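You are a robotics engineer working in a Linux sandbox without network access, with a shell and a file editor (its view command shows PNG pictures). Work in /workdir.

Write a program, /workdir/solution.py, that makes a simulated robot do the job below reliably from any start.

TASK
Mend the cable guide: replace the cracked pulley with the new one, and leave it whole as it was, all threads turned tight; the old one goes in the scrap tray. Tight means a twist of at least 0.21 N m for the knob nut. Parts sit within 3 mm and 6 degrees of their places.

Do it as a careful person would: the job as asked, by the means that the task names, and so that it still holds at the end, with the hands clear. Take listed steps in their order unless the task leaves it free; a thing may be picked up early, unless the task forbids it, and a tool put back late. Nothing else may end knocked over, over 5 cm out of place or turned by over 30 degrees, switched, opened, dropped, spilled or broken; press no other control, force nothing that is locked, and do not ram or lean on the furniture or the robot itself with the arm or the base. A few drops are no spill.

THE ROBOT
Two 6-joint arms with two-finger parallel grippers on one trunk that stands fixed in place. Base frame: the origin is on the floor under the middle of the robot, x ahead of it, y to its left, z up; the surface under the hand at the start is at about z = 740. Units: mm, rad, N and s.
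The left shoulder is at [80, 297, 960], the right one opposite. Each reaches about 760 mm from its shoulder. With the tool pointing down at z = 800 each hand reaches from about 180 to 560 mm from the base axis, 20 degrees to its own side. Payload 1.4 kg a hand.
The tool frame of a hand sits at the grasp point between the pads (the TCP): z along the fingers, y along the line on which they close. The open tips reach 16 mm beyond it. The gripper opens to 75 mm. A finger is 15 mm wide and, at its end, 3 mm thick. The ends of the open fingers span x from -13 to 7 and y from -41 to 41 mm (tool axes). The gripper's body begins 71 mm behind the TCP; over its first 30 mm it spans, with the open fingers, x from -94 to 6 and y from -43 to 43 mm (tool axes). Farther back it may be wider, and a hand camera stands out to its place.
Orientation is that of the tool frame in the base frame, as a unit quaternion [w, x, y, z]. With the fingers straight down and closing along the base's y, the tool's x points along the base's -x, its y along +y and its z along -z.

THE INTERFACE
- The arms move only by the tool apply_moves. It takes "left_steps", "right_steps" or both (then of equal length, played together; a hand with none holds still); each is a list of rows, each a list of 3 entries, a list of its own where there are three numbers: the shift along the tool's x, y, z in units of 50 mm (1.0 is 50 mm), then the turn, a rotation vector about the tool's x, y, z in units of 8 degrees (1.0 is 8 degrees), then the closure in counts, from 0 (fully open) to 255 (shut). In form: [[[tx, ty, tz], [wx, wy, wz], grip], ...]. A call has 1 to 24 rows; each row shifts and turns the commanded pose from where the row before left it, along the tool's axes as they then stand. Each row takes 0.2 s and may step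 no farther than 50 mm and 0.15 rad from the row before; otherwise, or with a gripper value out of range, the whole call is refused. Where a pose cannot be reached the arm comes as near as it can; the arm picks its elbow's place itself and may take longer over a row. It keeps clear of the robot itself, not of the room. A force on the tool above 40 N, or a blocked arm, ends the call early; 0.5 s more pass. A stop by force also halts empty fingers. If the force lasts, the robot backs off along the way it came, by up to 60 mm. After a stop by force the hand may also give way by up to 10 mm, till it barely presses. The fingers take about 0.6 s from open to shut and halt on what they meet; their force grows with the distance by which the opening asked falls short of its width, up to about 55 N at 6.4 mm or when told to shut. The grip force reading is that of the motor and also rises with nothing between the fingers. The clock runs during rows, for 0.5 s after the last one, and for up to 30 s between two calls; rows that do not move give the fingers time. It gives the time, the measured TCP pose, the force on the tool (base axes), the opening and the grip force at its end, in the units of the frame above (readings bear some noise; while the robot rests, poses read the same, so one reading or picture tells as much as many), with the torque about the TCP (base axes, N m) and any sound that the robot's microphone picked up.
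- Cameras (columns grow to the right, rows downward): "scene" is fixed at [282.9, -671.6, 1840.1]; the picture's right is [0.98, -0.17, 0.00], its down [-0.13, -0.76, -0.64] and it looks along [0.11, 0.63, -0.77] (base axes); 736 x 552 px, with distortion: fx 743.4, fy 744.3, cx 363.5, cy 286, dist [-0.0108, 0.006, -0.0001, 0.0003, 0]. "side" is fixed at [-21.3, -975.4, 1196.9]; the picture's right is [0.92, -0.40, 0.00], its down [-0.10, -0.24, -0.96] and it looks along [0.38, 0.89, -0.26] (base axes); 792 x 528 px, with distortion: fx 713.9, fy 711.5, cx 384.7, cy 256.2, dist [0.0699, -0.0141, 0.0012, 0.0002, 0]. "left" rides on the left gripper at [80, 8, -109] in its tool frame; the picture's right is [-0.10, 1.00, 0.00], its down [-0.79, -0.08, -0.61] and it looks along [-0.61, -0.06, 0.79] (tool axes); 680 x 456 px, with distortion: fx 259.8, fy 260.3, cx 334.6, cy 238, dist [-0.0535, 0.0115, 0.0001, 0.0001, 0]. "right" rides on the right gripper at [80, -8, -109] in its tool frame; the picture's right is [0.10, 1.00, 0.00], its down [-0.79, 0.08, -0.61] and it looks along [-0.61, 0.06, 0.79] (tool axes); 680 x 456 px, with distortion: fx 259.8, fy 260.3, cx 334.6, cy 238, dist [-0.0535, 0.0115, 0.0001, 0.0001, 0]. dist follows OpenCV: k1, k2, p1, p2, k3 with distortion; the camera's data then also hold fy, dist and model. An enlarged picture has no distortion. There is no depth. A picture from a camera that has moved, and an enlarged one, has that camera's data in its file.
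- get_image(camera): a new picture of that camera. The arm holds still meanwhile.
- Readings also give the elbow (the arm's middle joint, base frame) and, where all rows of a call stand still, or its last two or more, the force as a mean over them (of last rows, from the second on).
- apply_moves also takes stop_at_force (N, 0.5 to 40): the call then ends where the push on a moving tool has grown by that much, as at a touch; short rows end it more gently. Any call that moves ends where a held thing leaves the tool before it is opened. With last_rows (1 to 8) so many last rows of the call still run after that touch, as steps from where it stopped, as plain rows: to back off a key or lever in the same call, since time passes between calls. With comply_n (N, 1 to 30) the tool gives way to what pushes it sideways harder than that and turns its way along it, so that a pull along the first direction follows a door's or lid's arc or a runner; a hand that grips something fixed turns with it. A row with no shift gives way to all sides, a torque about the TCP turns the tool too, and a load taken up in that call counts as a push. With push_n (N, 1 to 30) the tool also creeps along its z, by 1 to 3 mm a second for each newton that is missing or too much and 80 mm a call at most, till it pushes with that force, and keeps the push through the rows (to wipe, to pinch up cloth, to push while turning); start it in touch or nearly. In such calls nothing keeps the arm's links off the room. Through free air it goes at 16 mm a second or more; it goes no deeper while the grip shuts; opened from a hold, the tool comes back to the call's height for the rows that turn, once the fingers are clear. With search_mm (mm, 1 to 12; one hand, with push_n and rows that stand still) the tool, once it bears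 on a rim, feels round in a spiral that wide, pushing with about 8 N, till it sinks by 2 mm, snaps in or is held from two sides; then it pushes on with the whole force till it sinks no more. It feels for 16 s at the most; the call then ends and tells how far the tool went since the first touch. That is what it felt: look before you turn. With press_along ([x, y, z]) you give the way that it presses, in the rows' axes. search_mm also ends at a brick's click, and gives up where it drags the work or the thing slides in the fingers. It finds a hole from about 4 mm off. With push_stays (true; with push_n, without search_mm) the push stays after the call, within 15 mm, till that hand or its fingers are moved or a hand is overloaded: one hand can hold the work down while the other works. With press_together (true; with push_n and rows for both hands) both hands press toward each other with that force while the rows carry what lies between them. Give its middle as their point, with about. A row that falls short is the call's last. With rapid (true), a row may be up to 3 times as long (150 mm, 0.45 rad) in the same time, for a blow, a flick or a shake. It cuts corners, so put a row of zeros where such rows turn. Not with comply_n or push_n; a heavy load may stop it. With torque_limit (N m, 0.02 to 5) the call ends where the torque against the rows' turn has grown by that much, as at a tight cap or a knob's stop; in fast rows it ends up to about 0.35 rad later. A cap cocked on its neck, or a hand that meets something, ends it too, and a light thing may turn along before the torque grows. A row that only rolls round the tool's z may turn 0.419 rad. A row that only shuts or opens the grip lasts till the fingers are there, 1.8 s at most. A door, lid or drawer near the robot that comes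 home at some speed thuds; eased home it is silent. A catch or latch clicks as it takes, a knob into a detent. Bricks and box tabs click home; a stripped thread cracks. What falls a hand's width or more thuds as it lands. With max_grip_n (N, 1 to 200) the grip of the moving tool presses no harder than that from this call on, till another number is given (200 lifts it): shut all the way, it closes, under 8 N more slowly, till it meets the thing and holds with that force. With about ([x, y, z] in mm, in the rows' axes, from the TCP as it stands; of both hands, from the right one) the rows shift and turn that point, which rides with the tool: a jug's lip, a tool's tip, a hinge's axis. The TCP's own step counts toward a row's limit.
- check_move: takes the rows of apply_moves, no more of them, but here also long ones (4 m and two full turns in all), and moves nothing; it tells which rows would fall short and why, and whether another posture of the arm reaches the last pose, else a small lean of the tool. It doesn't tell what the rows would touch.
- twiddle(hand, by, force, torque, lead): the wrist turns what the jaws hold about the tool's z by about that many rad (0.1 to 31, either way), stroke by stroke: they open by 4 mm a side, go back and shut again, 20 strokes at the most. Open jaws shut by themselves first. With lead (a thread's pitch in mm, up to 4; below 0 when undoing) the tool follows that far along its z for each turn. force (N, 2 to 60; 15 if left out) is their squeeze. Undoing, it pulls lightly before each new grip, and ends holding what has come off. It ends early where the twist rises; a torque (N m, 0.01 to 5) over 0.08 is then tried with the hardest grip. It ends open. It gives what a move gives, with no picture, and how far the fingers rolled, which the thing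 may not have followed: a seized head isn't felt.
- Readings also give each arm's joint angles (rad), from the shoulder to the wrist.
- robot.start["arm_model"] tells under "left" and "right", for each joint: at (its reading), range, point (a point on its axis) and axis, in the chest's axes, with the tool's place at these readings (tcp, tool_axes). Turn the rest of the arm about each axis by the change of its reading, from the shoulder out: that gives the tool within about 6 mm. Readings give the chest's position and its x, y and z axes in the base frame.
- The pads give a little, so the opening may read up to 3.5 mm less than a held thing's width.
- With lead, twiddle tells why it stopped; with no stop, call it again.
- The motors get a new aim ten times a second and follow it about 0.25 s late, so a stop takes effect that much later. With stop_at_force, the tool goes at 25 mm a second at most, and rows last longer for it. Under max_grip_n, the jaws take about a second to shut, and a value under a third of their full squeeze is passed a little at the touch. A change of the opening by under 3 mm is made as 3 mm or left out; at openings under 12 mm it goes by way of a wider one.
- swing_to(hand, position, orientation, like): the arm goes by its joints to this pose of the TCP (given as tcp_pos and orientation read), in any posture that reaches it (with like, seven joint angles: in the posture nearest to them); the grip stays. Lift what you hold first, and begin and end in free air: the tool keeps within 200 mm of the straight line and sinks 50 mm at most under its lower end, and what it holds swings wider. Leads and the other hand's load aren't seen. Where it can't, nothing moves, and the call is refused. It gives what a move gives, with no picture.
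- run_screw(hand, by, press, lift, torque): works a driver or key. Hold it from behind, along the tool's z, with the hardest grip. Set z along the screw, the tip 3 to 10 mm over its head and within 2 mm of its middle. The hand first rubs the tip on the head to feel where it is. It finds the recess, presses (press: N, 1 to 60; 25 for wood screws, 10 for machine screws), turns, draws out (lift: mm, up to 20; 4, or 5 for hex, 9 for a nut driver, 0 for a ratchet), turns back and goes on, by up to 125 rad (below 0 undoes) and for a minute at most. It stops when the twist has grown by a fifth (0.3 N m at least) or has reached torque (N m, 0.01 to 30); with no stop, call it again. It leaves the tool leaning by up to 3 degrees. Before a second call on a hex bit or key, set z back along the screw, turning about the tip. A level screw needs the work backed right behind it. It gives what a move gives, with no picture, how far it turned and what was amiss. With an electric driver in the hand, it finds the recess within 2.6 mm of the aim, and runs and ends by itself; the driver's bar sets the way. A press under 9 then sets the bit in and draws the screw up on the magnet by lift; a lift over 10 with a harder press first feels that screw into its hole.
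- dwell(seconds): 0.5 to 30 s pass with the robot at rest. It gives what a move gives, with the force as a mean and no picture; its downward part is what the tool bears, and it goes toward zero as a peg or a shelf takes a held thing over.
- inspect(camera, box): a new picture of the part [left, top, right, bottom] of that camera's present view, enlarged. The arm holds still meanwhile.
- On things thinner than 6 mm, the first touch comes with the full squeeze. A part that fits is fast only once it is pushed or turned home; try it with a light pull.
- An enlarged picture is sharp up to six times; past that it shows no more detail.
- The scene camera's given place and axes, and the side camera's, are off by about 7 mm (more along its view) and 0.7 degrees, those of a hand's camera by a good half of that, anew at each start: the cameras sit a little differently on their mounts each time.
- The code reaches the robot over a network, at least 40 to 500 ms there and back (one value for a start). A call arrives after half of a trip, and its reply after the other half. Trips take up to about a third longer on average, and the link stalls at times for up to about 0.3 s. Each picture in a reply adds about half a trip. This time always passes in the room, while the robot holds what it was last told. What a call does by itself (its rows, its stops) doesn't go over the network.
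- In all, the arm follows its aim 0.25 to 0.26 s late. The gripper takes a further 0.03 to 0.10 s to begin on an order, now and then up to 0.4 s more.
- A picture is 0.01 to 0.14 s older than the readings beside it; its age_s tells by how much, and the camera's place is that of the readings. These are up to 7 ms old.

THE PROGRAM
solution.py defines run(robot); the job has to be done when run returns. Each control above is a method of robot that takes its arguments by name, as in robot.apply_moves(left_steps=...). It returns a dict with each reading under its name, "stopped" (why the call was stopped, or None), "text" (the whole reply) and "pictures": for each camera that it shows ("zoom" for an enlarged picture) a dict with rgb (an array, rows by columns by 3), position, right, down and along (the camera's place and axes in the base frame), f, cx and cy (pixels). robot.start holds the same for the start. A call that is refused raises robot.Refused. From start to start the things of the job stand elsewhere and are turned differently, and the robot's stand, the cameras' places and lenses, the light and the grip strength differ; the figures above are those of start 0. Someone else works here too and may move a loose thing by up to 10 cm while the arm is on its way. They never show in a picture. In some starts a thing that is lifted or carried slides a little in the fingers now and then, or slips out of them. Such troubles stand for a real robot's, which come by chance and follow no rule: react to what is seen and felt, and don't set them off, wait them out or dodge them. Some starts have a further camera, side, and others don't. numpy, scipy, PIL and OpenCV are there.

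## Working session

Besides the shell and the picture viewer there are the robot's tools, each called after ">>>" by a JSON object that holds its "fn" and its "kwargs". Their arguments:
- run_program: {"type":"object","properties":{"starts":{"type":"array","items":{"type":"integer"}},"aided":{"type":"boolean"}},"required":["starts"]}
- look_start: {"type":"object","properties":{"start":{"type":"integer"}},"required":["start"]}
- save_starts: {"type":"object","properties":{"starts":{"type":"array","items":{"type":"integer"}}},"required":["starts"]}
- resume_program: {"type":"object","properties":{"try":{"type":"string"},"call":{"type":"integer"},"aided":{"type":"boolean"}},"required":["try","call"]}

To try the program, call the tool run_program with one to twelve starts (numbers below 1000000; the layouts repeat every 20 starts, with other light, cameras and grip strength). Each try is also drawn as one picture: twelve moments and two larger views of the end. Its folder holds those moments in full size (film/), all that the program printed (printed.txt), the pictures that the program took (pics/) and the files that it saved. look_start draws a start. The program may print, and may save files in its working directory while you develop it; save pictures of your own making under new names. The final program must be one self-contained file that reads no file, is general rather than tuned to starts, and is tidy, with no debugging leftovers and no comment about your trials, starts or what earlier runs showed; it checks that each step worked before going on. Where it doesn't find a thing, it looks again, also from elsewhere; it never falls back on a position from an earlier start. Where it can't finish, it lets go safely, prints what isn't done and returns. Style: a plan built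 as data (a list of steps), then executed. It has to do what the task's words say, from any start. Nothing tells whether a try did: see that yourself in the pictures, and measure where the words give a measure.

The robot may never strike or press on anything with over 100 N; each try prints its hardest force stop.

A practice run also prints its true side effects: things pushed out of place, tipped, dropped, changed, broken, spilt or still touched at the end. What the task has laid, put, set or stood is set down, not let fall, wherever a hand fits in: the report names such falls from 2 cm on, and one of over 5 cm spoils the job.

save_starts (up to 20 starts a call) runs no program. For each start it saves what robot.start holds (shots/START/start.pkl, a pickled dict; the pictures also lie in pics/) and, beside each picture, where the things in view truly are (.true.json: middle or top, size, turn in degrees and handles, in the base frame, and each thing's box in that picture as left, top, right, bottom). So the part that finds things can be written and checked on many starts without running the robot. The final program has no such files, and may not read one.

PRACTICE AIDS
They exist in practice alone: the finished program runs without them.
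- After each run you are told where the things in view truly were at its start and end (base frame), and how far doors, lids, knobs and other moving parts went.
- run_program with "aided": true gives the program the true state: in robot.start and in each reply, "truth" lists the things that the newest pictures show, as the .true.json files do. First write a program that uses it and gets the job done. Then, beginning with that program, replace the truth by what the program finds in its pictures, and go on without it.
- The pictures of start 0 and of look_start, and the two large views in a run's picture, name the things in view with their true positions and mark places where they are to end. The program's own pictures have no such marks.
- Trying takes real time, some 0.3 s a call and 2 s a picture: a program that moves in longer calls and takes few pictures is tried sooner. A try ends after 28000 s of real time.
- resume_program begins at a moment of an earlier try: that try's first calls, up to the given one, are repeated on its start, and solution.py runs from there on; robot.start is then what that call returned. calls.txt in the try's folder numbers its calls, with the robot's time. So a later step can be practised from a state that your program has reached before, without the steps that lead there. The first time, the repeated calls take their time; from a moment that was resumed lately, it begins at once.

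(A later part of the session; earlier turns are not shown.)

View /workdir/pics/m0.png

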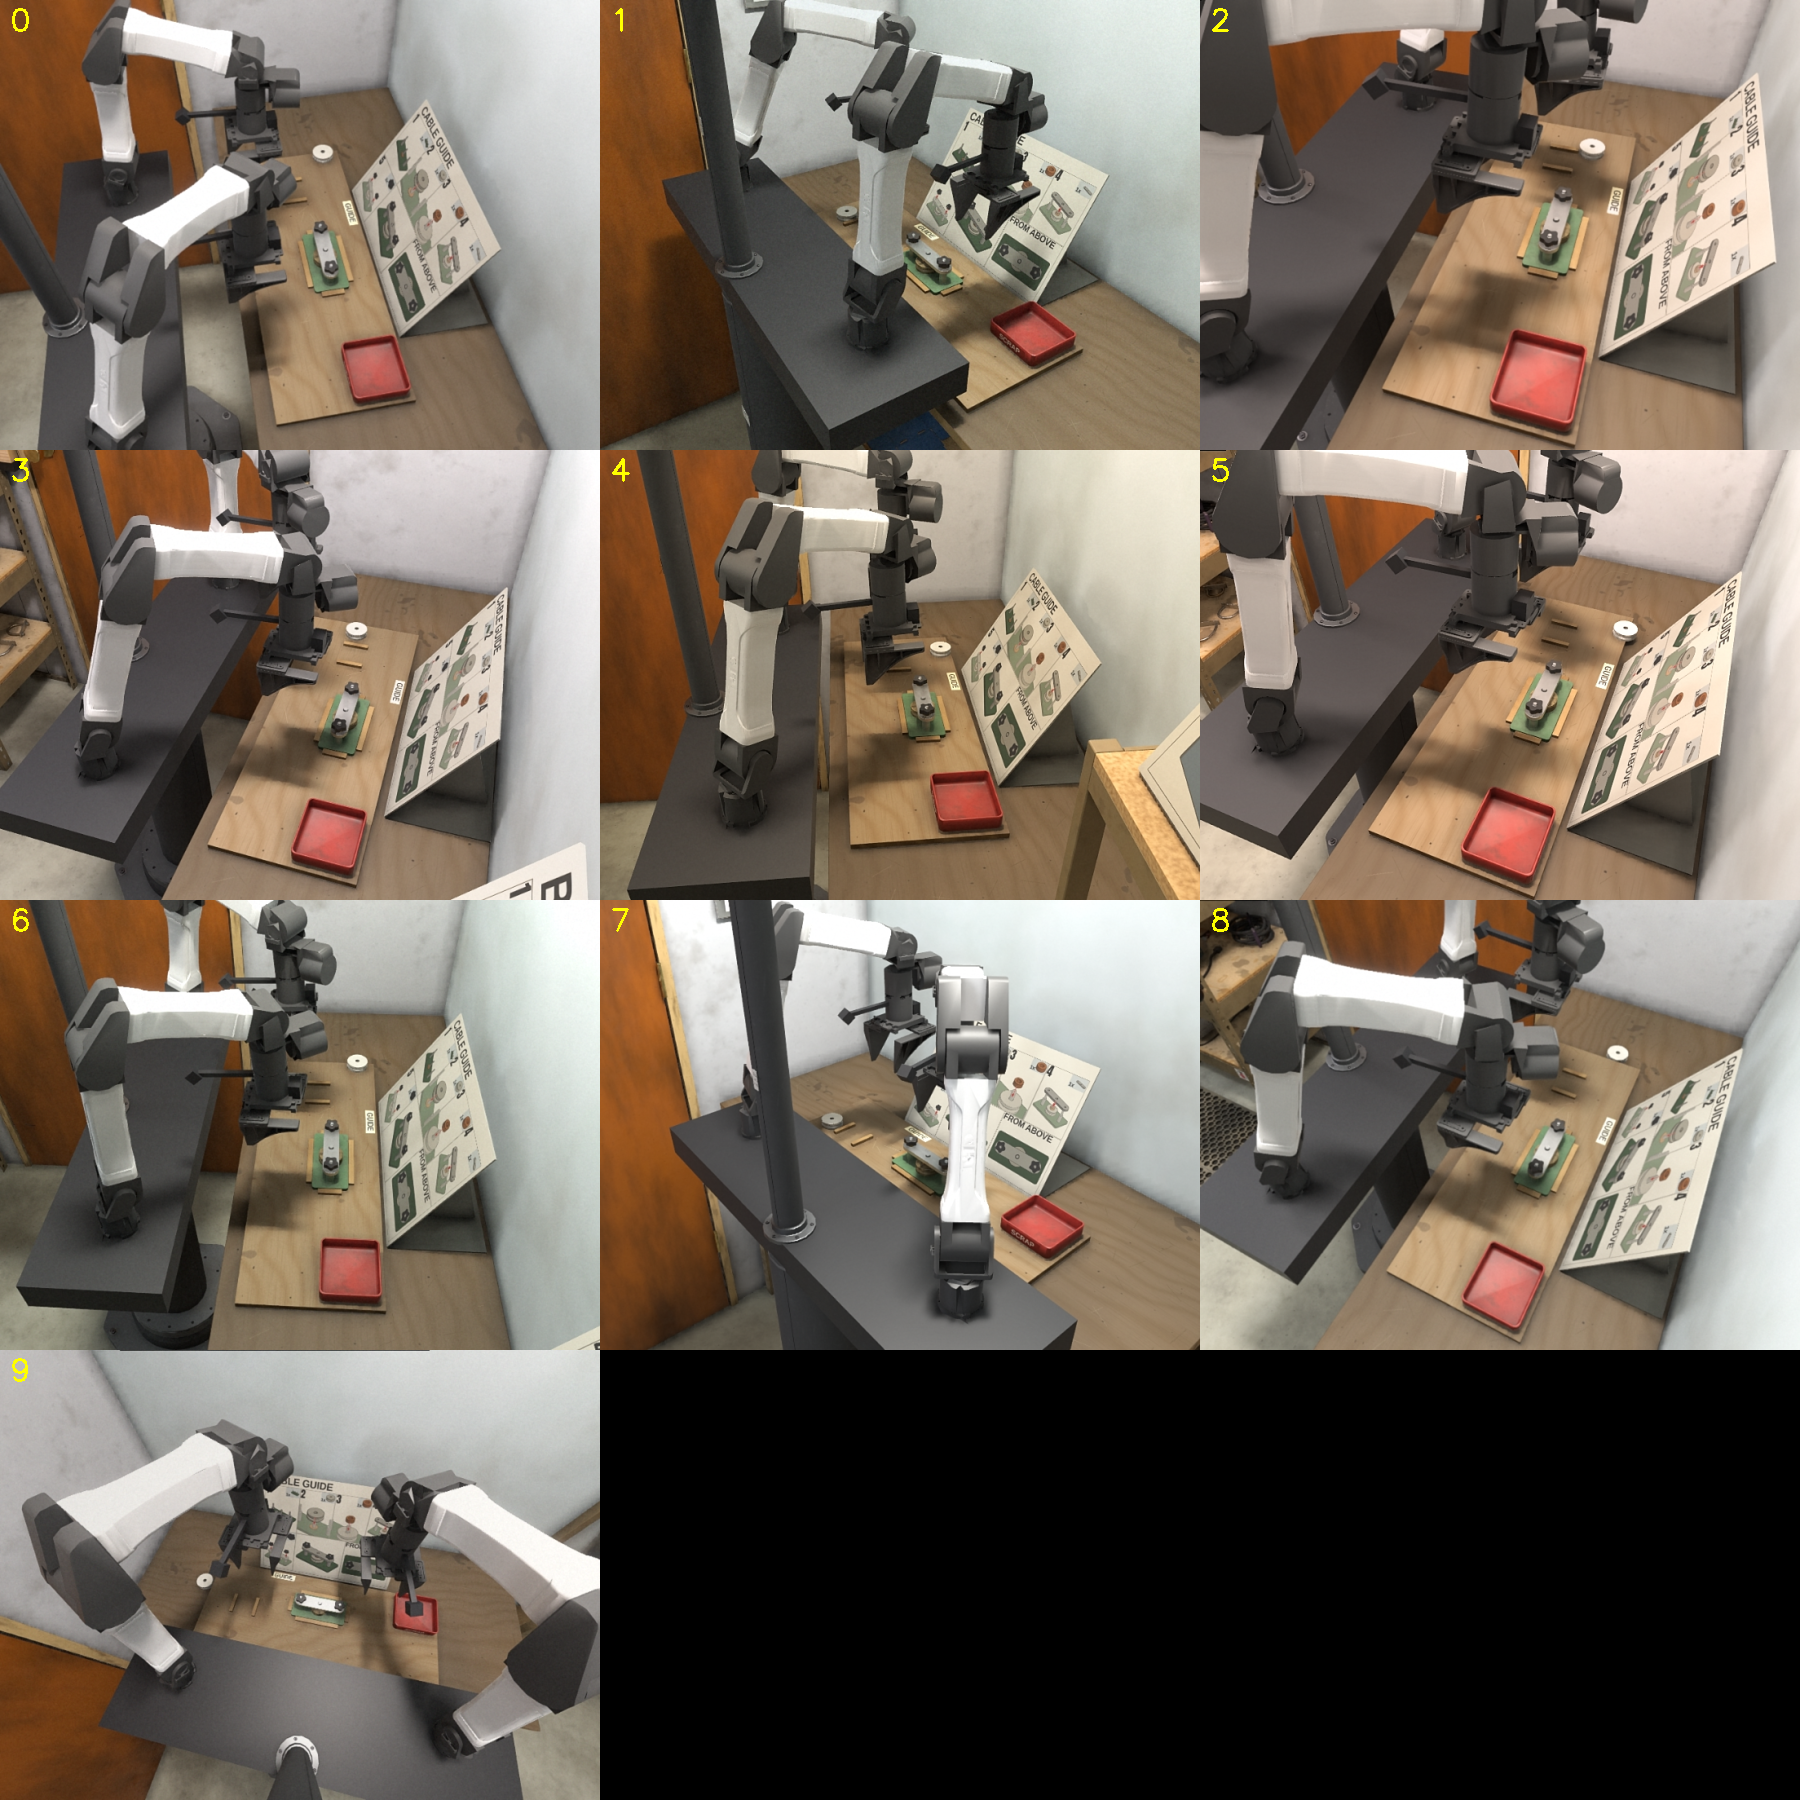

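View /workdir/pics/m10.png

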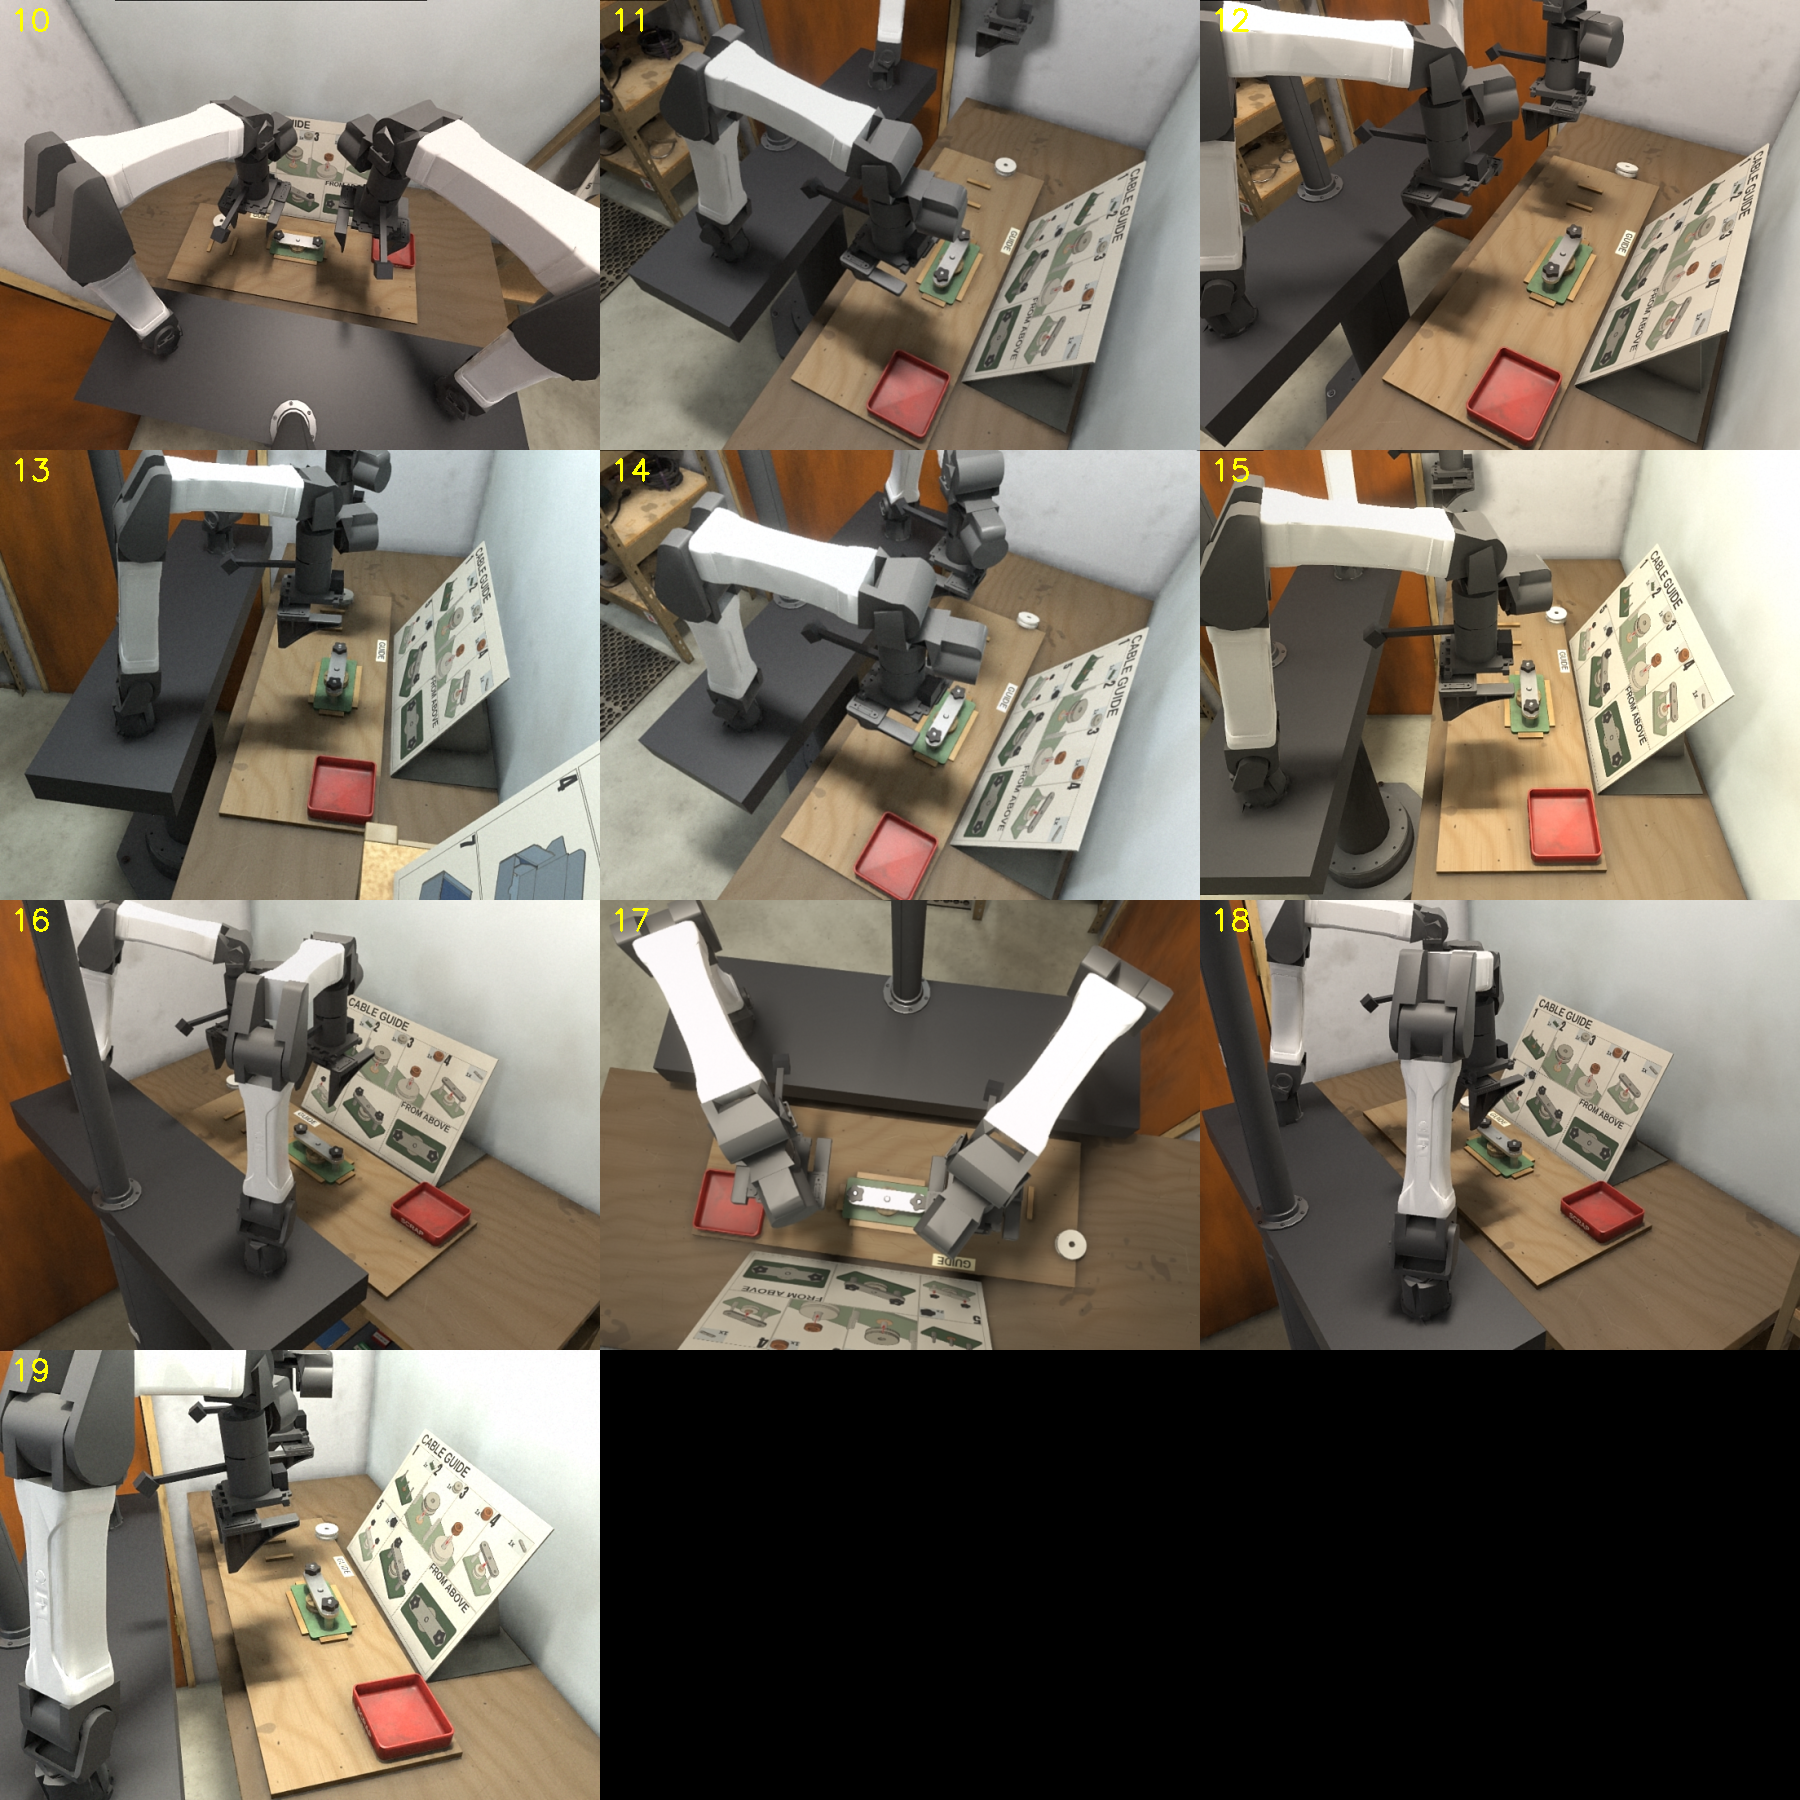

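```bash
cd /workdir; cat > solution.py <<'EOF'
import numpy as np
def run(robot):
    print([m for m in dir(robot) if not m.startswith('_')])
    r=robot.inspect(camera='side', box=[400,160,620,370]); print(r['text']); print({k:v for k,v in r['pictures']['zoom'].items() if k!='rgb'}, r['pictures']['zoom']['rgb'].shape)
    r=robot.inspect(camera='side', box=[350,270,460,350])
    r=robot.inspect(camera='side', box=[320,240,400,300])
    r=robot.inspect(camera='scene', box=[350,260,450,370])
    r=robot.inspect(camera='scene', box=[420,120,630,420])
    r=robot.apply_moves(left_steps=[[[-0.5,-0.5,0],[0,0,0],0]]*4, right_steps=[[[0,-1,0],[0,0,0],0]]*4)
    print(r['text']); print(list(r['pictures']), list(r))
    r=robot.apply_moves(left_steps=[[[0,0,0],[0,0,0],0]]*2)
    print(r['text']); print(list(r['pictures']))
    r=robot.apply_moves(left_steps=[[[0,0,0],[0,0,0],0]]*2)
    print(r['text']); print(list(r['pictures']))
    r=robot.apply_moves(left_steps=[[[0,0,0.3],[0,0,0],0]]*4)
    print(r['text']); print(list(r['pictures']))
    r=robot.inspect(camera='left', box=[200,150,480,340])
    r=robot.check_move(left_steps=[[[0,0,0.3],[0,0,0],0]]*4); print(r)
EOF
```

```text
(no output)
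```

>>> {"fn": "run_program", "kwargs": {"starts": [0], "aided": true}}

```text
start 0: the program ran to its end; ended at 7 s after 11 calls; force stops 0; side effects: none; picture: runs/002_start0/film.png
truly, at the start (base frame, mm): new pulley middle [546.0, 449.0, 762.0], turned 58.0 degrees; cover bar middle [482.0, 115.0, 795.0], turned -90.0 degrees; knob nut middle [482.0, 171.0, 807.0], turned -90.0 degrees; knob nut middle [482.0, 59.0, 807.0], turned -90.0 degrees; cracked pulley middle [482.0, 115.0, 772.0], turned -90.0 degrees; guide scrap top [522.0, -165.0, 757.0], turned -90.0 degrees; guide parts board middle [452.0, 115.0, 751.0], turned -90.0 degrees; guide frame middle [482.0, 115.0, 785.0], turned -90.0 degrees; scrap tray middle [522.0, -165.0, 768.0], turned -90.0 degrees; guide leaflet middle [691.0, 115.0, 873.0], turned -90.0 degrees
truly, at the end (base frame, mm): new pulley middle [546.0, 449.0, 762.0], turned 58.0 degrees; cover bar middle [482.0, 115.0, 795.0], turned -90.0 degrees; knob nut middle [482.0, 171.0, 807.0], turned -90.0 degrees; knob nut middle [482.0, 59.0, 807.0], turned -90.0 degrees; cracked pulley middle [482.0, 115.0, 772.0], turned -90.0 degrees; guide scrap top [522.0, -165.0, 757.0], turned -90.0 degrees; guide frame middle [482.0, 115.0, 785.0], turned -90.0 degrees; guide parts board middle [452.0, 115.0, 751.0], turned -90.0 degrees; guide leaflet middle [691.0, 115.0, 873.0], turned -90.0 degrees; scrap tray middle [522.0, -165.0, 768.0], turned -90.0 degrees
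1, 0.0, 1.895, 1.288, 1.562, 0.213]
right_elbow: [74.0, -297.0, 1223.9]
left joints allow a turn about the tool's z of: [2.443, -1.745]
chest position: [0.2, 0.3, 960.0]
chest axes: [[1.0, 0.0, 0.0], [0.0, 1.0, 0.0], [0.0, 0.0, 1.0]]
[]
time_s: 6.8
left_tcp_pos: [406.6, 147.9, 928.0]
left_orientation: [0.007, 0.007, 1.0, -0.013]
left_ft_force: [0.3, 1.2, 3.4]
left_wrist_torque: [0.03, 0.17, -0.07]
left_finger_gap: 75.0
left_grasp_force: 0.0
left_joint angles: [0.365, 0.569, 0.0, 1.297, 1.253, 1.552, 0.351]
left_elbow: [211.8, 242.1, 1182.1]
right_tcp_pos: [270.2, -242.0, 968.5]
right_orientation: [-0.011, -0.002, 1.0, 0.003]
right_ft_force: [6.6, 1.6, 2.6]
right_wrist_torque: [-0.12, 0.11, -0.06]
right_finger_gap: 75.0
right_grasp_force: 0.2
right_joint angles: [0.218, -0.021, 0.0, 1.897, 1.288, 1.56, 0.213]
right_elbow: [74.0, -297.0, 1223.9]
left joints allow a turn about the tool's z of: [2.443, -1.745]
chest position: [0.2, 0.3, 960.0]
chest axes: [[1.0, 0.0, 0.0], [0.0, 1.0, 0.0], [0.0, 0.0, 1.0]]
[]
{'stopped': None, 'text': 'every row is in reach', 'every row is in reach': '', 'truth': [{'name': 'new pulley', 'centre': [546.0, 449.0, 762.0], 'size': [52.0, 52.0, 18.0], 'yaw': 58.0, 'tilt': 0, 'foot_top_z': [753.0, 771.0]}, {'name': 'cover bar', 'centre': [482.0, 115.0, 795.0], 'size': [146.0, 34.0, 8.0], 'yaw': -90.0, 'tilt': 0, 'foot_top_z': [791.0, 799.0]}, {'name': 'knob nut', 'centre': [482.0, 171.0, 807.0], 'size': [29.0, 29.0, 16.0], 'yaw': -90.0, 'tilt': 0, 'foot_top_z': [799.0, 815.0]}, {'name': 'knob nut', 'centre': [482.0, 59.0, 807.0], 'size': [29.0, 29.0, 16.0], 'yaw': -90.0, 'tilt': 0, 'foot_top_z': [799.0, 815.0]}, {'name': 'cracked pulley', 'centre': [482.0, 115.0, 772.0], 'size': [52.0, 52.0, 18.0], 'yaw': -90.0, 'tilt': 0, 'foot_top_z': [763.0, 781.0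]}, {'name': 'guide scrap', 'top': [522.0, -165.0, 757.0], 'size': [114.0, 104.0], 'yaw': -90.0}, {'name': 'guide frame', 'centre': [482.0, 115.0, 785.0], 'size': [160.0, 76.0, 64.0], 'yaw': -90.0, 'tilt': 0, 'foot_top_z': [753.0, 817.0]}, {'name': 'guide parts board', 'centre': [452.0, 115.0, 751.0], 'size': [700.0, 270.0, 22.0], 'yaw': -90.0, 'tilt': 0, 'foot_top_z': [740.0, 761.0]}, {'name': 'guide leaflet', 'centre': [691.0, 115.0, 873.0], 'size': [420.0, 193.0, 265.0], 'yaw': -90.0, 'tilt': 0, 'foot_top_z': [740.0, 1005.0]}, {'name': 'scrap tray', 'centre': [522.0, -165.0, 768.0], 'size': [120.0, 110.0, 30.0], 'yaw': -90.0, 'tilt': 0, 'foot_top_z': [753.0, 783.0]}], 'pictures': {}}
```

```bash
cd /workdir; ls -R runs/; cat runs/002_start0/printed.txt | cut -c1-600 | grep -v -e chest -e elbow; cat runs/002_start0/calls.txt
```

```text
runs/:
002_start0

runs/002_start0:
calls.txt
film
film.png
pics
printed.txt
solution.py

runs/002_start0/film:
00_0s.png
01_0s.png
02_0s.png
03_5s.png
04_5s.png
05_5s.png
06_5s.png
07_5s.png
08_5s.png
09_7s.png
10_7s.png
11_7s.png

runs/002_start0/pics:
000_left.json
000_left.png
000_right.json
000_right.png
000_scene.json
000_scene.png
000_side.json
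000_side.png
001_zoom.json
001_zoom.png
002_zoom.json
002_zoom.png
003_zoom.json
003_zoom.png
004_zoom.json
004_zoom.png
005_zoom.json
005_zoom.png
011_zoom.json
011_zoom.png
['Refused', 'start']
2.49 times; it has an f, cx and cy of its own
{'position': array([ -21.3, -975.4, 1196.9]), 'right': array([ 0.917 , -0.3988,  0.    ]), 'down': array([-0.1045, -0.2403, -0.965 ]), 'along': array([ 0.3849,  0.885 , -0.2621]), 'f': 1777.0, 'cx': 86.3, 'cy': 240.1, 'age_s': 0.107} (524, 792, 3)
time_s: 3.0
left_tcp_pos: [414.2, 146.7, 977.3]
left_orientation: [0.029, 0.011, 0.999, -0.021]
left_ft_force: [-9.6, 4.7, -4.9]
left_wrist_torque: [-0.05, -0.11, -0.07]
left_finger_gap: 75.0
left_grasp_force: 0.1
left_joint angles: [0.363, 0.562, 0.0, 1.105, 1.405, 1.552, 0.34]
right_tcp_pos: [269.7, -239.9, 969.1]
right_orientation: [-0.013, 0.014, 1.0, 0.002]
right_ft_force: [6.5, 1.7, 3.3]
right_wrist_torque: [-0.01, 0.12, -0.08]
right_finger_gap: 75.0
right_grasp_force: 0.1
right_joint angles: [0.222, -0.021, 0.0, 1.894, 1.292, 1.562, 0.251]
left joints allow a turn about the tool's z of: [2.443, -1.745]
right joints allow a turn about the tool's z of: [1.92, -2.443]
time_s: 4.2
left_tcp_pos: [408.0, 148.3, 978.2]
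left_orientation: [0.017, 0.007, 1.0, -0.017]
left_ft_force: [-10.1, 5.2, -4.5]
left_mean force: [-10.78, 5.28, -5.54]
left_wrist_torque: [-0.08, -0.12, -0.1]
left_finger_gap: 75.0
left_grasp_force: 0.1
left_joint angles: [0.363, 0.562, 0.0, 1.103, 1.435, 1.552, 0.347]
right_tcp_pos: [270.3, -241.9, 968.6]
right_orientation: [-0.011, -0.002, 1.0, 0.003]
right_ft_force: [8.5, 2.5, 3.6]
right_mean force: [7.06, 2.11, 3.19]
right_wrist_torque: [-0.12, 0.09, -0.13]
right_finger_gap: 75.0
right_grasp_force: 0.0
right_joint angles: [0.218, -0.021, 0.0, 1.895, 1.288, 1.562, 0.213]
left joints allow a turn about the tool's z of: [2.443, -1.745]
[]
time_s: 5.3
left_tcp_pos: [408.1, 148.2, 978.2]
left_orientation: [0.017, 0.008, 1.0, -0.017]
left_ft_force: [-10.8, 5.1, -4.5]
left_mean force: [-10.27, 5.22, -5.04]
left_wrist_torque: [-0.14, -0.1, -0.07]
left_finger_gap: 75.0
left_grasp_force: 0.1
left_joint angles: [0.363, 0.562, 0.0, 1.103, 1.435, 1.552, 0.347]
right_tcp_pos: [270.2, -241.9, 968.6]
right_orientation: [-0.011, -0.002, 1.0, 0.003]
right_ft_force: [7.2, 2.6, 3.5]
right_mean force: [7.12, 2.15, 3.19]
right_wrist_torque: [-0.13, 0.08, -0.11]
right_finger_gap: 75.0
right_grasp_force: 0.0
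right_joint angles: [0.218, -0.021, 0.0, 1.895, 1.288, 1.562, 0.213]
left joints allow a turn about the tool's z of: [2.443, -1.745]
[]
time_s: 6.8
left_tcp_pos: [406.6, 147.9, 928.0]
left_orientation: [0.007, 0.007, 1.0, -0.013]
left_ft_force: [0.3, 1.2, 3.4]
left_wrist_torque: [0.03, 0.17, -0.07]
left_finger_gap: 75.0
left_grasp_force: 0.0
left_joint angles: [0.365, 0.569, 0.0, 1.297, 1.253, 1.552, 0.351]
right_tcp_pos: [270.2, -242.0, 968.5]
right_orientation: [-0.011, -0.002, 1.0, 0.003]
right_ft_force: [6.6, 1.6, 2.6]
right_wrist_torque: [-0.12, 0.11, -0.06]
right_finger_gap: 75.0
right_grasp_force: 0.2
right_joint angles: [0.218, -0.021, 0.0, 1.897, 1.288, 1.56, 0.213]
left joints allow a turn about the tool's z of: [2.443, -1.745]
[]
{'stopped': None, 'text': 'every row is in reach', 'every row is in reach': '', 'truth': [{'name': 'new pulley', 'centre': [546.0, 449.0, 762.0], 'size': [52.0, 52.0, 18.0], 'yaw': 58.0, 'tilt': 0, 'foot_top_z': [753.0, 771.0]}, {'name': 'cover bar', 'centre': [482.0, 115.0, 795.0], 'size': [146.0, 34.0, 8.0], 'yaw': -90.0, 'tilt': 0, 'foot_top_z': [791.0, 799.0]}, {'name': 'knob nut', 'centre': [482.0, 171.0, 807.0], 'size': [29.0, 29.0, 16.0], 'yaw': -90.0, 'tilt': 0, 'foot_top_z': [799.0, 815.0]}, {'name': 'knob nut', 'centre': [482.0, 59.0, 807.0], 'size': [29.0, 29.0, 16.0], 'yaw': -90.0,
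1 0.2 s inspect
2 0.5 s inspect
3 0.8 s inspect
4 1.1 s inspect
5 1.4 s inspect
6 3.0 s apply_moves
7 4.2 s apply_moves
8 5.3 s apply_moves
9 6.8 s apply_moves
10 7.0 s inspect
11 7.3 s check_move
```

View /workdir/runs/002_start0/pics/001_zoom.png

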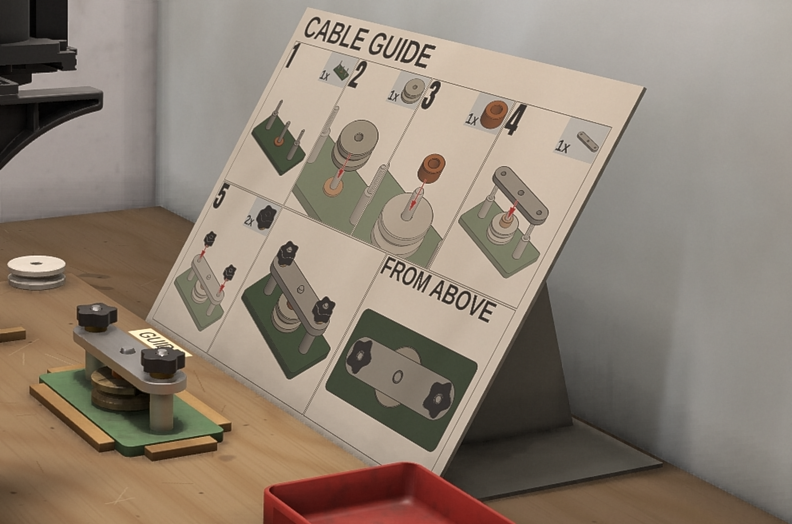

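View /workdir/runs/002_start0/pics/002_zoom.png

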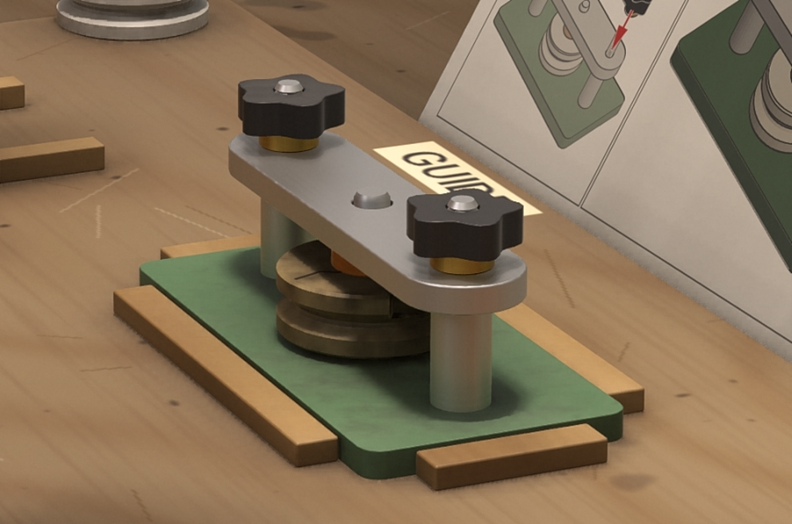

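View /workdir/runs/002_start0/pics/003_zoom.png

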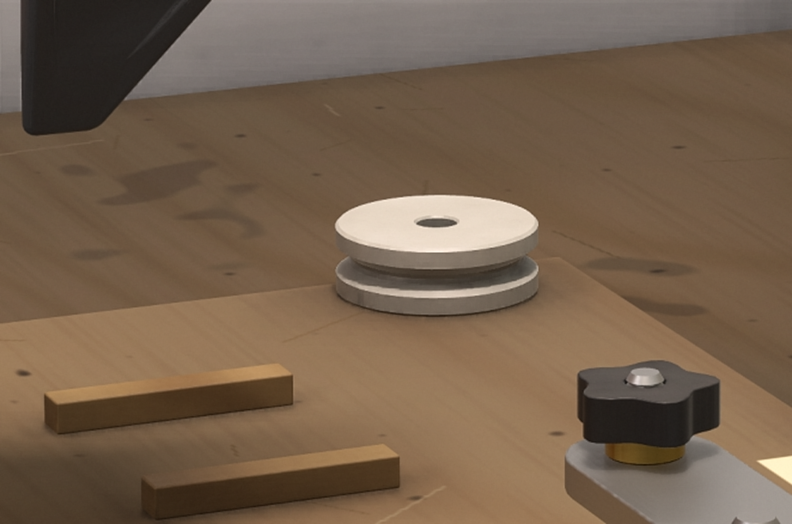

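View /workdir/runs/002_start0/pics/011_zoom.png

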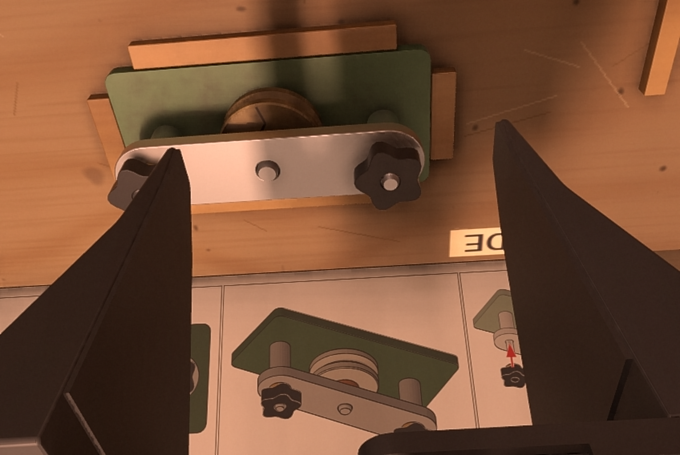

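```bash
mkdir -p /workdir/dev; cd /workdir; cat > dev/kin.py <<'EOF'
import numpy as np
from scipy.spatial.transform import Rotation as Rot
JOINTS=[0,1,3,4,5,6]
def rot(v): return Rot.from_rotvec(v).as_matrix()
def rotvec(R): return Rot.from_matrix(R).as_rotvec()
def quat2R(q): return Rot.from_quat([q[1],q[2],q[3],q[0]]).as_matrix()
def R2quat(R):
    q=Rot.from_matrix(R).as_quat(); return [float(q[3]),float(q[0]),float(q[1]),float(q[2])]
def down(yaw=0.,tilt=0.):
    return rot([0,0,yaw])@np.diag([-1.,1,-1])@rot([0,tilt,0])
class Kin:
    def __init__(s,start,side):
        m=start['arm_model'][side]
        c=np.array(start['chest position'])
        s.at=np.array(m['at'])[JOINTS]; s.lim=np.array(m['range'])[JOINTS]
        s.pt=np.array(m['point'])[JOINTS]+c
        a=np.array(m['axis'])[JOINTS]; s.ax=a/np.linalg.norm(a,axis=1)[:,None]
        s.p0=np.array(m['tcp'])+c
        s.R0=Rot.from_matrix(np.array(m['tool_axes']).T).as_matrix()
    def fk(s,q):
        R=np.eye(3); t=np.zeros(3); A=[];P=[]
        for i in range(6):
            A.append(R@s.ax[i]); P.append(R@s.pt[i]+t)
            Ri=rot(s.ax[i]*(q[i]-s.at[i]))
            t=t+R@(s.pt[i]-Ri@s.pt[i]); R=R@Ri
        p=R@s.p0+t; A=np.array(A);P=np.array(P)
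        return p,R@s.R0,np.vstack([np.cross(A,p-P).T,A.T])
    def ik(s,p,R,q=None):
        q=np.array(s.at if q is None else q,float)
        W=np.array([1,1,1,200,200,200.])
        for it in range(60):
            pp,RR,J=s.fk(q)
            e=np.r_[p-pp,rotvec(R@RR.T)]*W
            if np.linalg.norm(e)<1e-3: break
            J=J*W[:,None]
            d=np.linalg.solve(J.T@J+np.eye(6)*min(100,np.linalg.norm(e)*2),J.T@e)
            q=np.clip(q+d*min(1,0.4/np.abs(d).max()),s.lim[:,0],s.lim[:,1])
        return q,np.linalg.norm(e)
EOF
cat dev/kin.py > solution.py; cat >> solution.py <<'EOF'
import pickle,os
def run(robot):
    print(os.getcwd(), os.listdir('.'), os.path.exists('/workdir/dev/kin.py'))
    log=[]
    for side in ['left','right']:
        K=Kin(robot.start,side)
        sg=1 if side=='left' else -1
        p=np.array([400.,170*sg,900]); R=down()
        r=robot.swing_to(hand=side,position=p.tolist(),orientation=R2quat(R))
        q,e=K.ik(p,R)
        log.append((side,'swing',q.copy(),r))
        r=robot.dwell(seconds=1); log.append((side,'dwell',q.copy(),r))
        def to(qn,tag):
            nonlocal p,R
            pn,Rn,_=K.fk(qn)
            row=[(R.T@(pn-p)/50).tolist(),(rotvec(R.T@Rn)/np.radians(8)).tolist(),0]
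            r=robot.apply_moves(**{side+'_steps':[row]})
            p,R=pn,Rn
            log.append((side,tag,qn.copy(),r))
        for j in range(6):
            st=0.008 if j<3 else 0.015
            for k in list(range(1,7))+list(range(5,-7,-1))+list(range(-5,1)):
                qn=q.copy(); qn[j]+=k*st
                to(qn,j)
    pickle.dump((robot.start['arm_model'],robot.start['chest position'],log),open('log.pkl','wb'))
EOF
```

```text
(no output)
```

>>> {"fn": "run_program", "kwargs": {"starts": [0,5]}}

```text
start 0: the program ran to its end; ended at 271 s after 292 calls; force stops 0; side effects: none; picture: runs/003_start0/film.png
truly, at the start (base frame, mm): new pulley middle [546.0, 449.0, 762.0], turned 58.0 degrees; cover bar middle [482.0, 115.0, 795.0], turned -90.0 degrees; knob nut middle [482.0, 171.0, 807.0], turned -90.0 degrees; knob nut middle [482.0, 59.0, 807.0], turned -90.0 degrees; cracked pulley middle [482.0, 115.0, 772.0], turned -90.0 degrees; guide scrap top [522.0, -165.0, 757.0], turned -90.0 degrees; guide parts board middle [452.0, 115.0, 751.0], turned -90.0 degrees; guide frame middle [482.0, 115.0, 785.0], turned -90.0 degrees; scrap tray middle [522.0, -165.0, 768.0], turned -90.0 degrees; guide leaflet middle [691.0, 115.0, 873.0], turned -90.0 degrees
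truly, at the end (base frame, mm): new pulley middle [546.0, 449.0, 762.0], turned 58.0 degrees; cover bar middle [482.0, 115.0, 795.0], turned -90.0 degrees; knob nut middle [482.0, 171.0, 807.0], turned -90.0 degrees; knob nut middle [482.0, 59.0, 807.0], turned -90.0 degrees; cracked pulley middle [482.0, 115.0, 772.0], turned -90.0 degrees; guide scrap top [522.0, -165.0, 757.0], turned -90.0 degrees; guide frame middle [482.0, 115.0, 785.0], turned -90.0 degrees; guide parts board middle [452.0, 115.0, 751.0], turned -90.0 degrees; scrap tray middle [522.0, -165.0, 768.0], turned -90.0 degrees; guide leaflet middle [691.0, 115.0, 873.0], turned -90.0 degrees
/workdir/runs/003_start0 ['.link', 'solution.py', 'printed.txt', 'pics'] True

start 5: the program ran to its end; ended at 240 s after 292 calls; force stops 0; side effects: none; picture: runs/003_start5/film.png
truly, at the start (base frame, mm): new pulley middle [479.0, 297.0, 762.0], turned -179.0 degrees; cover bar middle [382.0, 15.0, 795.0], turned -90.0 degrees; knob nut middle [382.0, 71.0, 807.0], turned -90.0 degrees; knob nut middle [382.0, -41.0, 807.0], turned -90.0 degrees; cracked pulley middle [382.0, 15.0, 772.0], turned -90.0 degrees; guide scrap top [422.0, -265.0, 757.0], turned -90.0 degrees; guide frame middle [382.0, 15.0, 785.0], turned -90.0 degrees; guide parts board middle [352.0, 15.0, 751.0], turned -90.0 degrees; scrap tray middle [422.0, -265.0, 768.0], turned -90.0 degrees; guide leaflet middle [594.0, -2.0, 873.0], turned -90.0 degrees
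truly, at the end (base frame, mm): new pulley middle [479.0, 297.0, 762.0], turned -179.0 degrees; cover bar middle [382.0, 15.0, 795.0], turned -90.0 degrees; knob nut middle [382.0, 71.0, 807.0], turned -90.0 degrees; knob nut middle [382.0, -41.0, 807.0], turned -90.0 degrees; cracked pulley middle [382.0, 15.0, 772.0], turned -90.0 degrees; guide scrap top [422.0, -265.0, 757.0], turned -90.0 degrees; scrap tray middle [422.0, -265.0, 768.0], turned -90.0 degrees; guide frame middle [382.0, 15.0, 785.0], turned -90.0 degrees; guide parts board middle [352.0, 15.0, 751.0], turned -90.0 degrees; guide leaflet middle [594.0, -2.0, 873.0], turned -90.0 degrees
/workdir/runs/003_start5 ['.link', 'solution.py', 'printed.txt', 'pics'] True
```

```bash
cd /workdir; ls runs runs/003*; python3 -c "import matplotlib"
```

```text
runs:
002_start0
003_start0
003_start5

runs/003_start0:
calls.txt
film
film.png
log.pkl
pics
printed.txt
solution.py

runs/003_start5:
calls.txt
film
film.png
log.pkl
pics
printed.txt
solution.pyTraceback (most recent call last):
  File "<string>", line 1, in <module>
    import matplotlib
ModuleNotFoundError: No module named 'matplotlib'
```

```bash
cd /workdir; cat > dev/an1.py <<'EOF'
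import pickle,sys,numpy as np
sys.path.insert(0,'dev'); from kin import *
np.set_printoptions(precision=1,suppress=True,linewidth=200)
for s in [0,5]:
  am,c,log=pickle.load(open(f'runs/003_start{s}/log.pkl','rb'))
  for side in ['left','right']:
    K=Kin({'arm_model':am,'chest position':c},side)
    L=[l for l in log if l[0]==side]
    print(s,side,'q',L[0][2]*1000)
    for l in L[:2]:
        r=l[3]; q=np.array(r[side+'_joint angles'])[JOINTS]
        print(l[1],(q-l[2])*1000,r[side+'_tcp_pos'],K.fk(q)[0],r[side+'_ft_force'],r['time_s'])
    for j in range(6):
        LL=[l for l in L if l[1]==j]
        dq=np.array([(np.array(l[3][side+'_joint angles'])[JOINTS]-L[0][2])[j] for l in LL])*1000
        dc=np.array([(l[2]-L[0][2])[j] for l in LL])*1000
        tau=np.array([(K.fk(l[2])[2].T@np.r_[np.array(l[3][side+'_ft_force'])/1000,l[3][side+'_wrist_torque']])[j] for l in LL])
        A=np.c_[dq-dc,np.ones(len(dq))]; co=np.linalg.lstsq(A,tau,rcond=None)[0]
        print(j,'q',np.round(dq).astype(int),'err range %.0f %.0f'%((dq-dc).min(),(dq-dc).max()),'kp %.1f off %.2f sd %.2f'%(co[0]*1000,co[1],np.std(A@co-tau)))
EOF
python3 dev/an1.py
```

```text
0 left q [ 327.3  546.2 1445.5 1149.9 1570.8  327.2]
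swing [ -4.3 -14.2  31.5  11.1 -17.8 -27.2] [389.1, 173.2, 899.0] [389.4 173.3 899.2] [-8.7, 3.7, -2.4] 1.2
dwell [ -2.3 -14.2  24.5  11.1 -15.8 -15.2] [391.5, 171.7, 900.4] [391.1 171.8 900.6] [-6.7, 3.1, -2.4] 2.9
0 q [ -2   5  19  26  29  38  36  33  31  24  19  10   1  -8 -13 -20 -29 -37 -37 -32 -30 -25 -16  -9] err range -11 12 kp 50.5 off 0.03 sd 0.18
1 q [-10  -5  -3   2  14  19  19  19  18  18  18  18  16  11   6  -3 -15 -24 -24 -24 -24 -24 -22 -22] err range -30 30 kp 3.3 off 0.23 sd 0.39
2 q [  8  11  18  31  36  45  45  45  45  41  29  25  17  10  -8 -11 -25 -25 -27 -27 -27 -27 -17 -11] err range -11 26 kp 121.0 off 0.02 sd 0.78
3 q [ 11  12  26  40  53  70  73  72  68  61  46  30  14  -2 -12 -29 -45 -56 -56 -56 -52 -43 -29 -16] err range -22 34 kp 3.8 off 0.03 sd 0.30
4 q [ -4   9  24  38  54  70  71  68  63  49  33  17   3 -12 -28 -44 -56 -74 -74 -70 -65 -49 -32 -16] err range -22 19 kp 5.4 off 0.05 sd 0.09
5 q [ -1  15  29  45  60  78  81  80  62  48  36  19   6 -11 -25 -41 -56 -69 -70 -69 -58 -43 -29 -15] err range -16 21 kp 7.3 off -0.02 sd 0.04
0 right q [ 325.8  545.6 1446.5 1149.5 1570.8  325.9]
swing [ -9.8 -18.6  24.5  18.5   0.2  42.1] [391.2, -175.2, 901.7] [ 391.5 -174.7  902.1] [-7.3, -3.8, -1.9] 136.5
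dwell [ -6.8 -18.6  14.5  16.5   0.2  14.1] [393.9, -174.1, 903.5] [ 394.2 -173.9  904.1] [-7.4, -3.6, -0.8] 138.2
0 q [ -3   9  14  23  28  37  37  34  32  23  13   4  -3  -5 -17 -24 -28 -36 -35 -31 -28 -22 -14  -8] err range -12 12 kp 37.9 off 0.06 sd 0.18
1 q [-15 -14  -3   6  19  19  19  19  19  19  18  18  18  16  16   7  -3  -5  -7  -7  -7  -5  -5  -5] err range -30 43 kp 6.2 off 0.40 sd 0.42
2 q [  2   5  10  24  31  37  37  37  37  33  23  19   9   5  -2 -11 -21 -26 -26 -26 -26 -26 -21  -9] err range -14 22 kp 120.8 off -0.24 sd 0.57
3 q [ 11  16  28  44  58  72  72  70  68  56  39  28  14  -3 -19 -40 -49 -63 -64 -64 -61 -49 -31 -16] err range -19 29 kp 14.1 off -0.24 sd 0.36
4 q [  3  10  28  43  59  75  77  71  63  47  33  16   0 -12 -30 -44 -58 -72 -74 -72 -58 -47 -32 -16] err range -20 18 kp 4.9 off 0.04 sd 0.08
5 q [  6  18  32  46  60  74  74  74  63  48  30  20   4 -12 -26 -42 -59 -73 -75 -73 -61 -48 -33 -19] err range -19 20 kp 4.6 off -0.02 sd 0.03
5 left q [ 326.1  546.  1446.  1149.8 1570.7  326. ]
swing [  1.9 -10.   25.   25.2  -8.7  32. ] [387.0, 170.8, 899.7] [387.4 170.6 899.6] [-9.9, 3.4, -2.5] 1.1
dwell [  1.9 -10.   13.   23.2  -6.7  18. ] [391.1, 170.5, 902.0] [391.2 170.3 901.9] [-7.5, 2.0, -1.3] 2.7
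0 q [  4   7  16  25  32  39  39  35  34  30  21   9   4  -8 -15 -22 -31 -38 -38 -35 -33 -26 -21 -12] err range -13 14 kp 34.5 off 0.11 sd 0.15
1 q [ -8  -8   2   7  16  23  23  23  23  21  21  21  21  19  13   7  -5 -10 -10 -10 -10 -10 -10 -10] err range -25 39 kp 6.0 off 0.71 sd 0.21
2 q [  4   4  17  18  25  41  41  41  41  39  29  13  -1  -3 -10 -13 -34 -36 -36 -36 -36 -31 -27 -18] err range -19 23 kp 112.8 off 0.61 sd 0.70
3 q [ 18  19  26  37  56  68  68  66  63  61  42  39  25   5  -9 -29 -42 -59 -61 -59 -57 -50 -33 -16] err range -23 40 kp 11.2 off -0.31 sd 0.36
4 q [ -2  14  22  42  57  75  73  71  64  47  31  19   7 -11 -26 -40 -56 -70 -72 -68 -60 -47 -35 -19] err range -23 22 kp 4.5 off 0.04 sd 0.08
5 q [  9  13  25  41  54  75  75  75  67  48  37  18   7  -8 -26 -38 -55 -68 -71 -69 -59 -47 -35 -15] err range -21 22 kp 5.7 off -0.03 sd 0.04
5 right q [ 327.1  546.5 1445.  1149.9 1570.7  327. ]
swing [  0.9 -10.5  35.   21.1  -8.7  26. ] [385.1, -171.8, 897.7] [ 385.7 -171.8  897.6] [-8.7, -2.2, -3.0] 121.4
dwell [ -1.1 -10.5  18.   11.1  -8.7  13. ] [393.0, -170.4, 900.6] [ 392.9 -170.7  900.5] [-7.1, -2.0, -2.5] 123.0
0 q [  3   5  15  22  31  38  38  33  31  26  17  10   1  -8 -15 -23 -32 -41 -39 -36 -32 -23 -13  -6] err range -11 10 kp 34.0 off 0.10 sd 0.16
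1 q [ -9  -9  -9  -1   6  15  15  15  13  13  13  13  12  12   6  -2  -9 -18 -18 -18 -18 -18 -18 -16] err range -34 31 kp 5.4 off 0.49 sd 0.31
2 q [ 11  11  12  30  32  39  39  39  39  33  32  16   9   9  -7 -14 -19 -21 -21 -23 -21 -21 -19 -10] err range -12 27 kp 132.3 off 0.14 sd 0.61
3 q [  7  12  30  47  60  77  79  77  70  56  39  25   7  -2 -21 -36 -43 -63 -64 -64 -63 -42 -26  -9] err range -18 32 kp 14.5 off -0.28 sd 0.33
4 q [ -4  10  24  40  56  70  73  71  61  50  36  16   5 -12 -25 -44 -56 -74 -74 -72 -61 -51 -35 -19] err range -21 21 kp 6.4 off -0.03 sd 0.06
5 q [ 10  12  29  41  57  69  73  71  64  52  31  20   3  -8 -29 -37 -56 -69 -70 -69 -60 -48 -36 -20] err range -21 23 kp 5.9 off -0.00 sd 0.03
```

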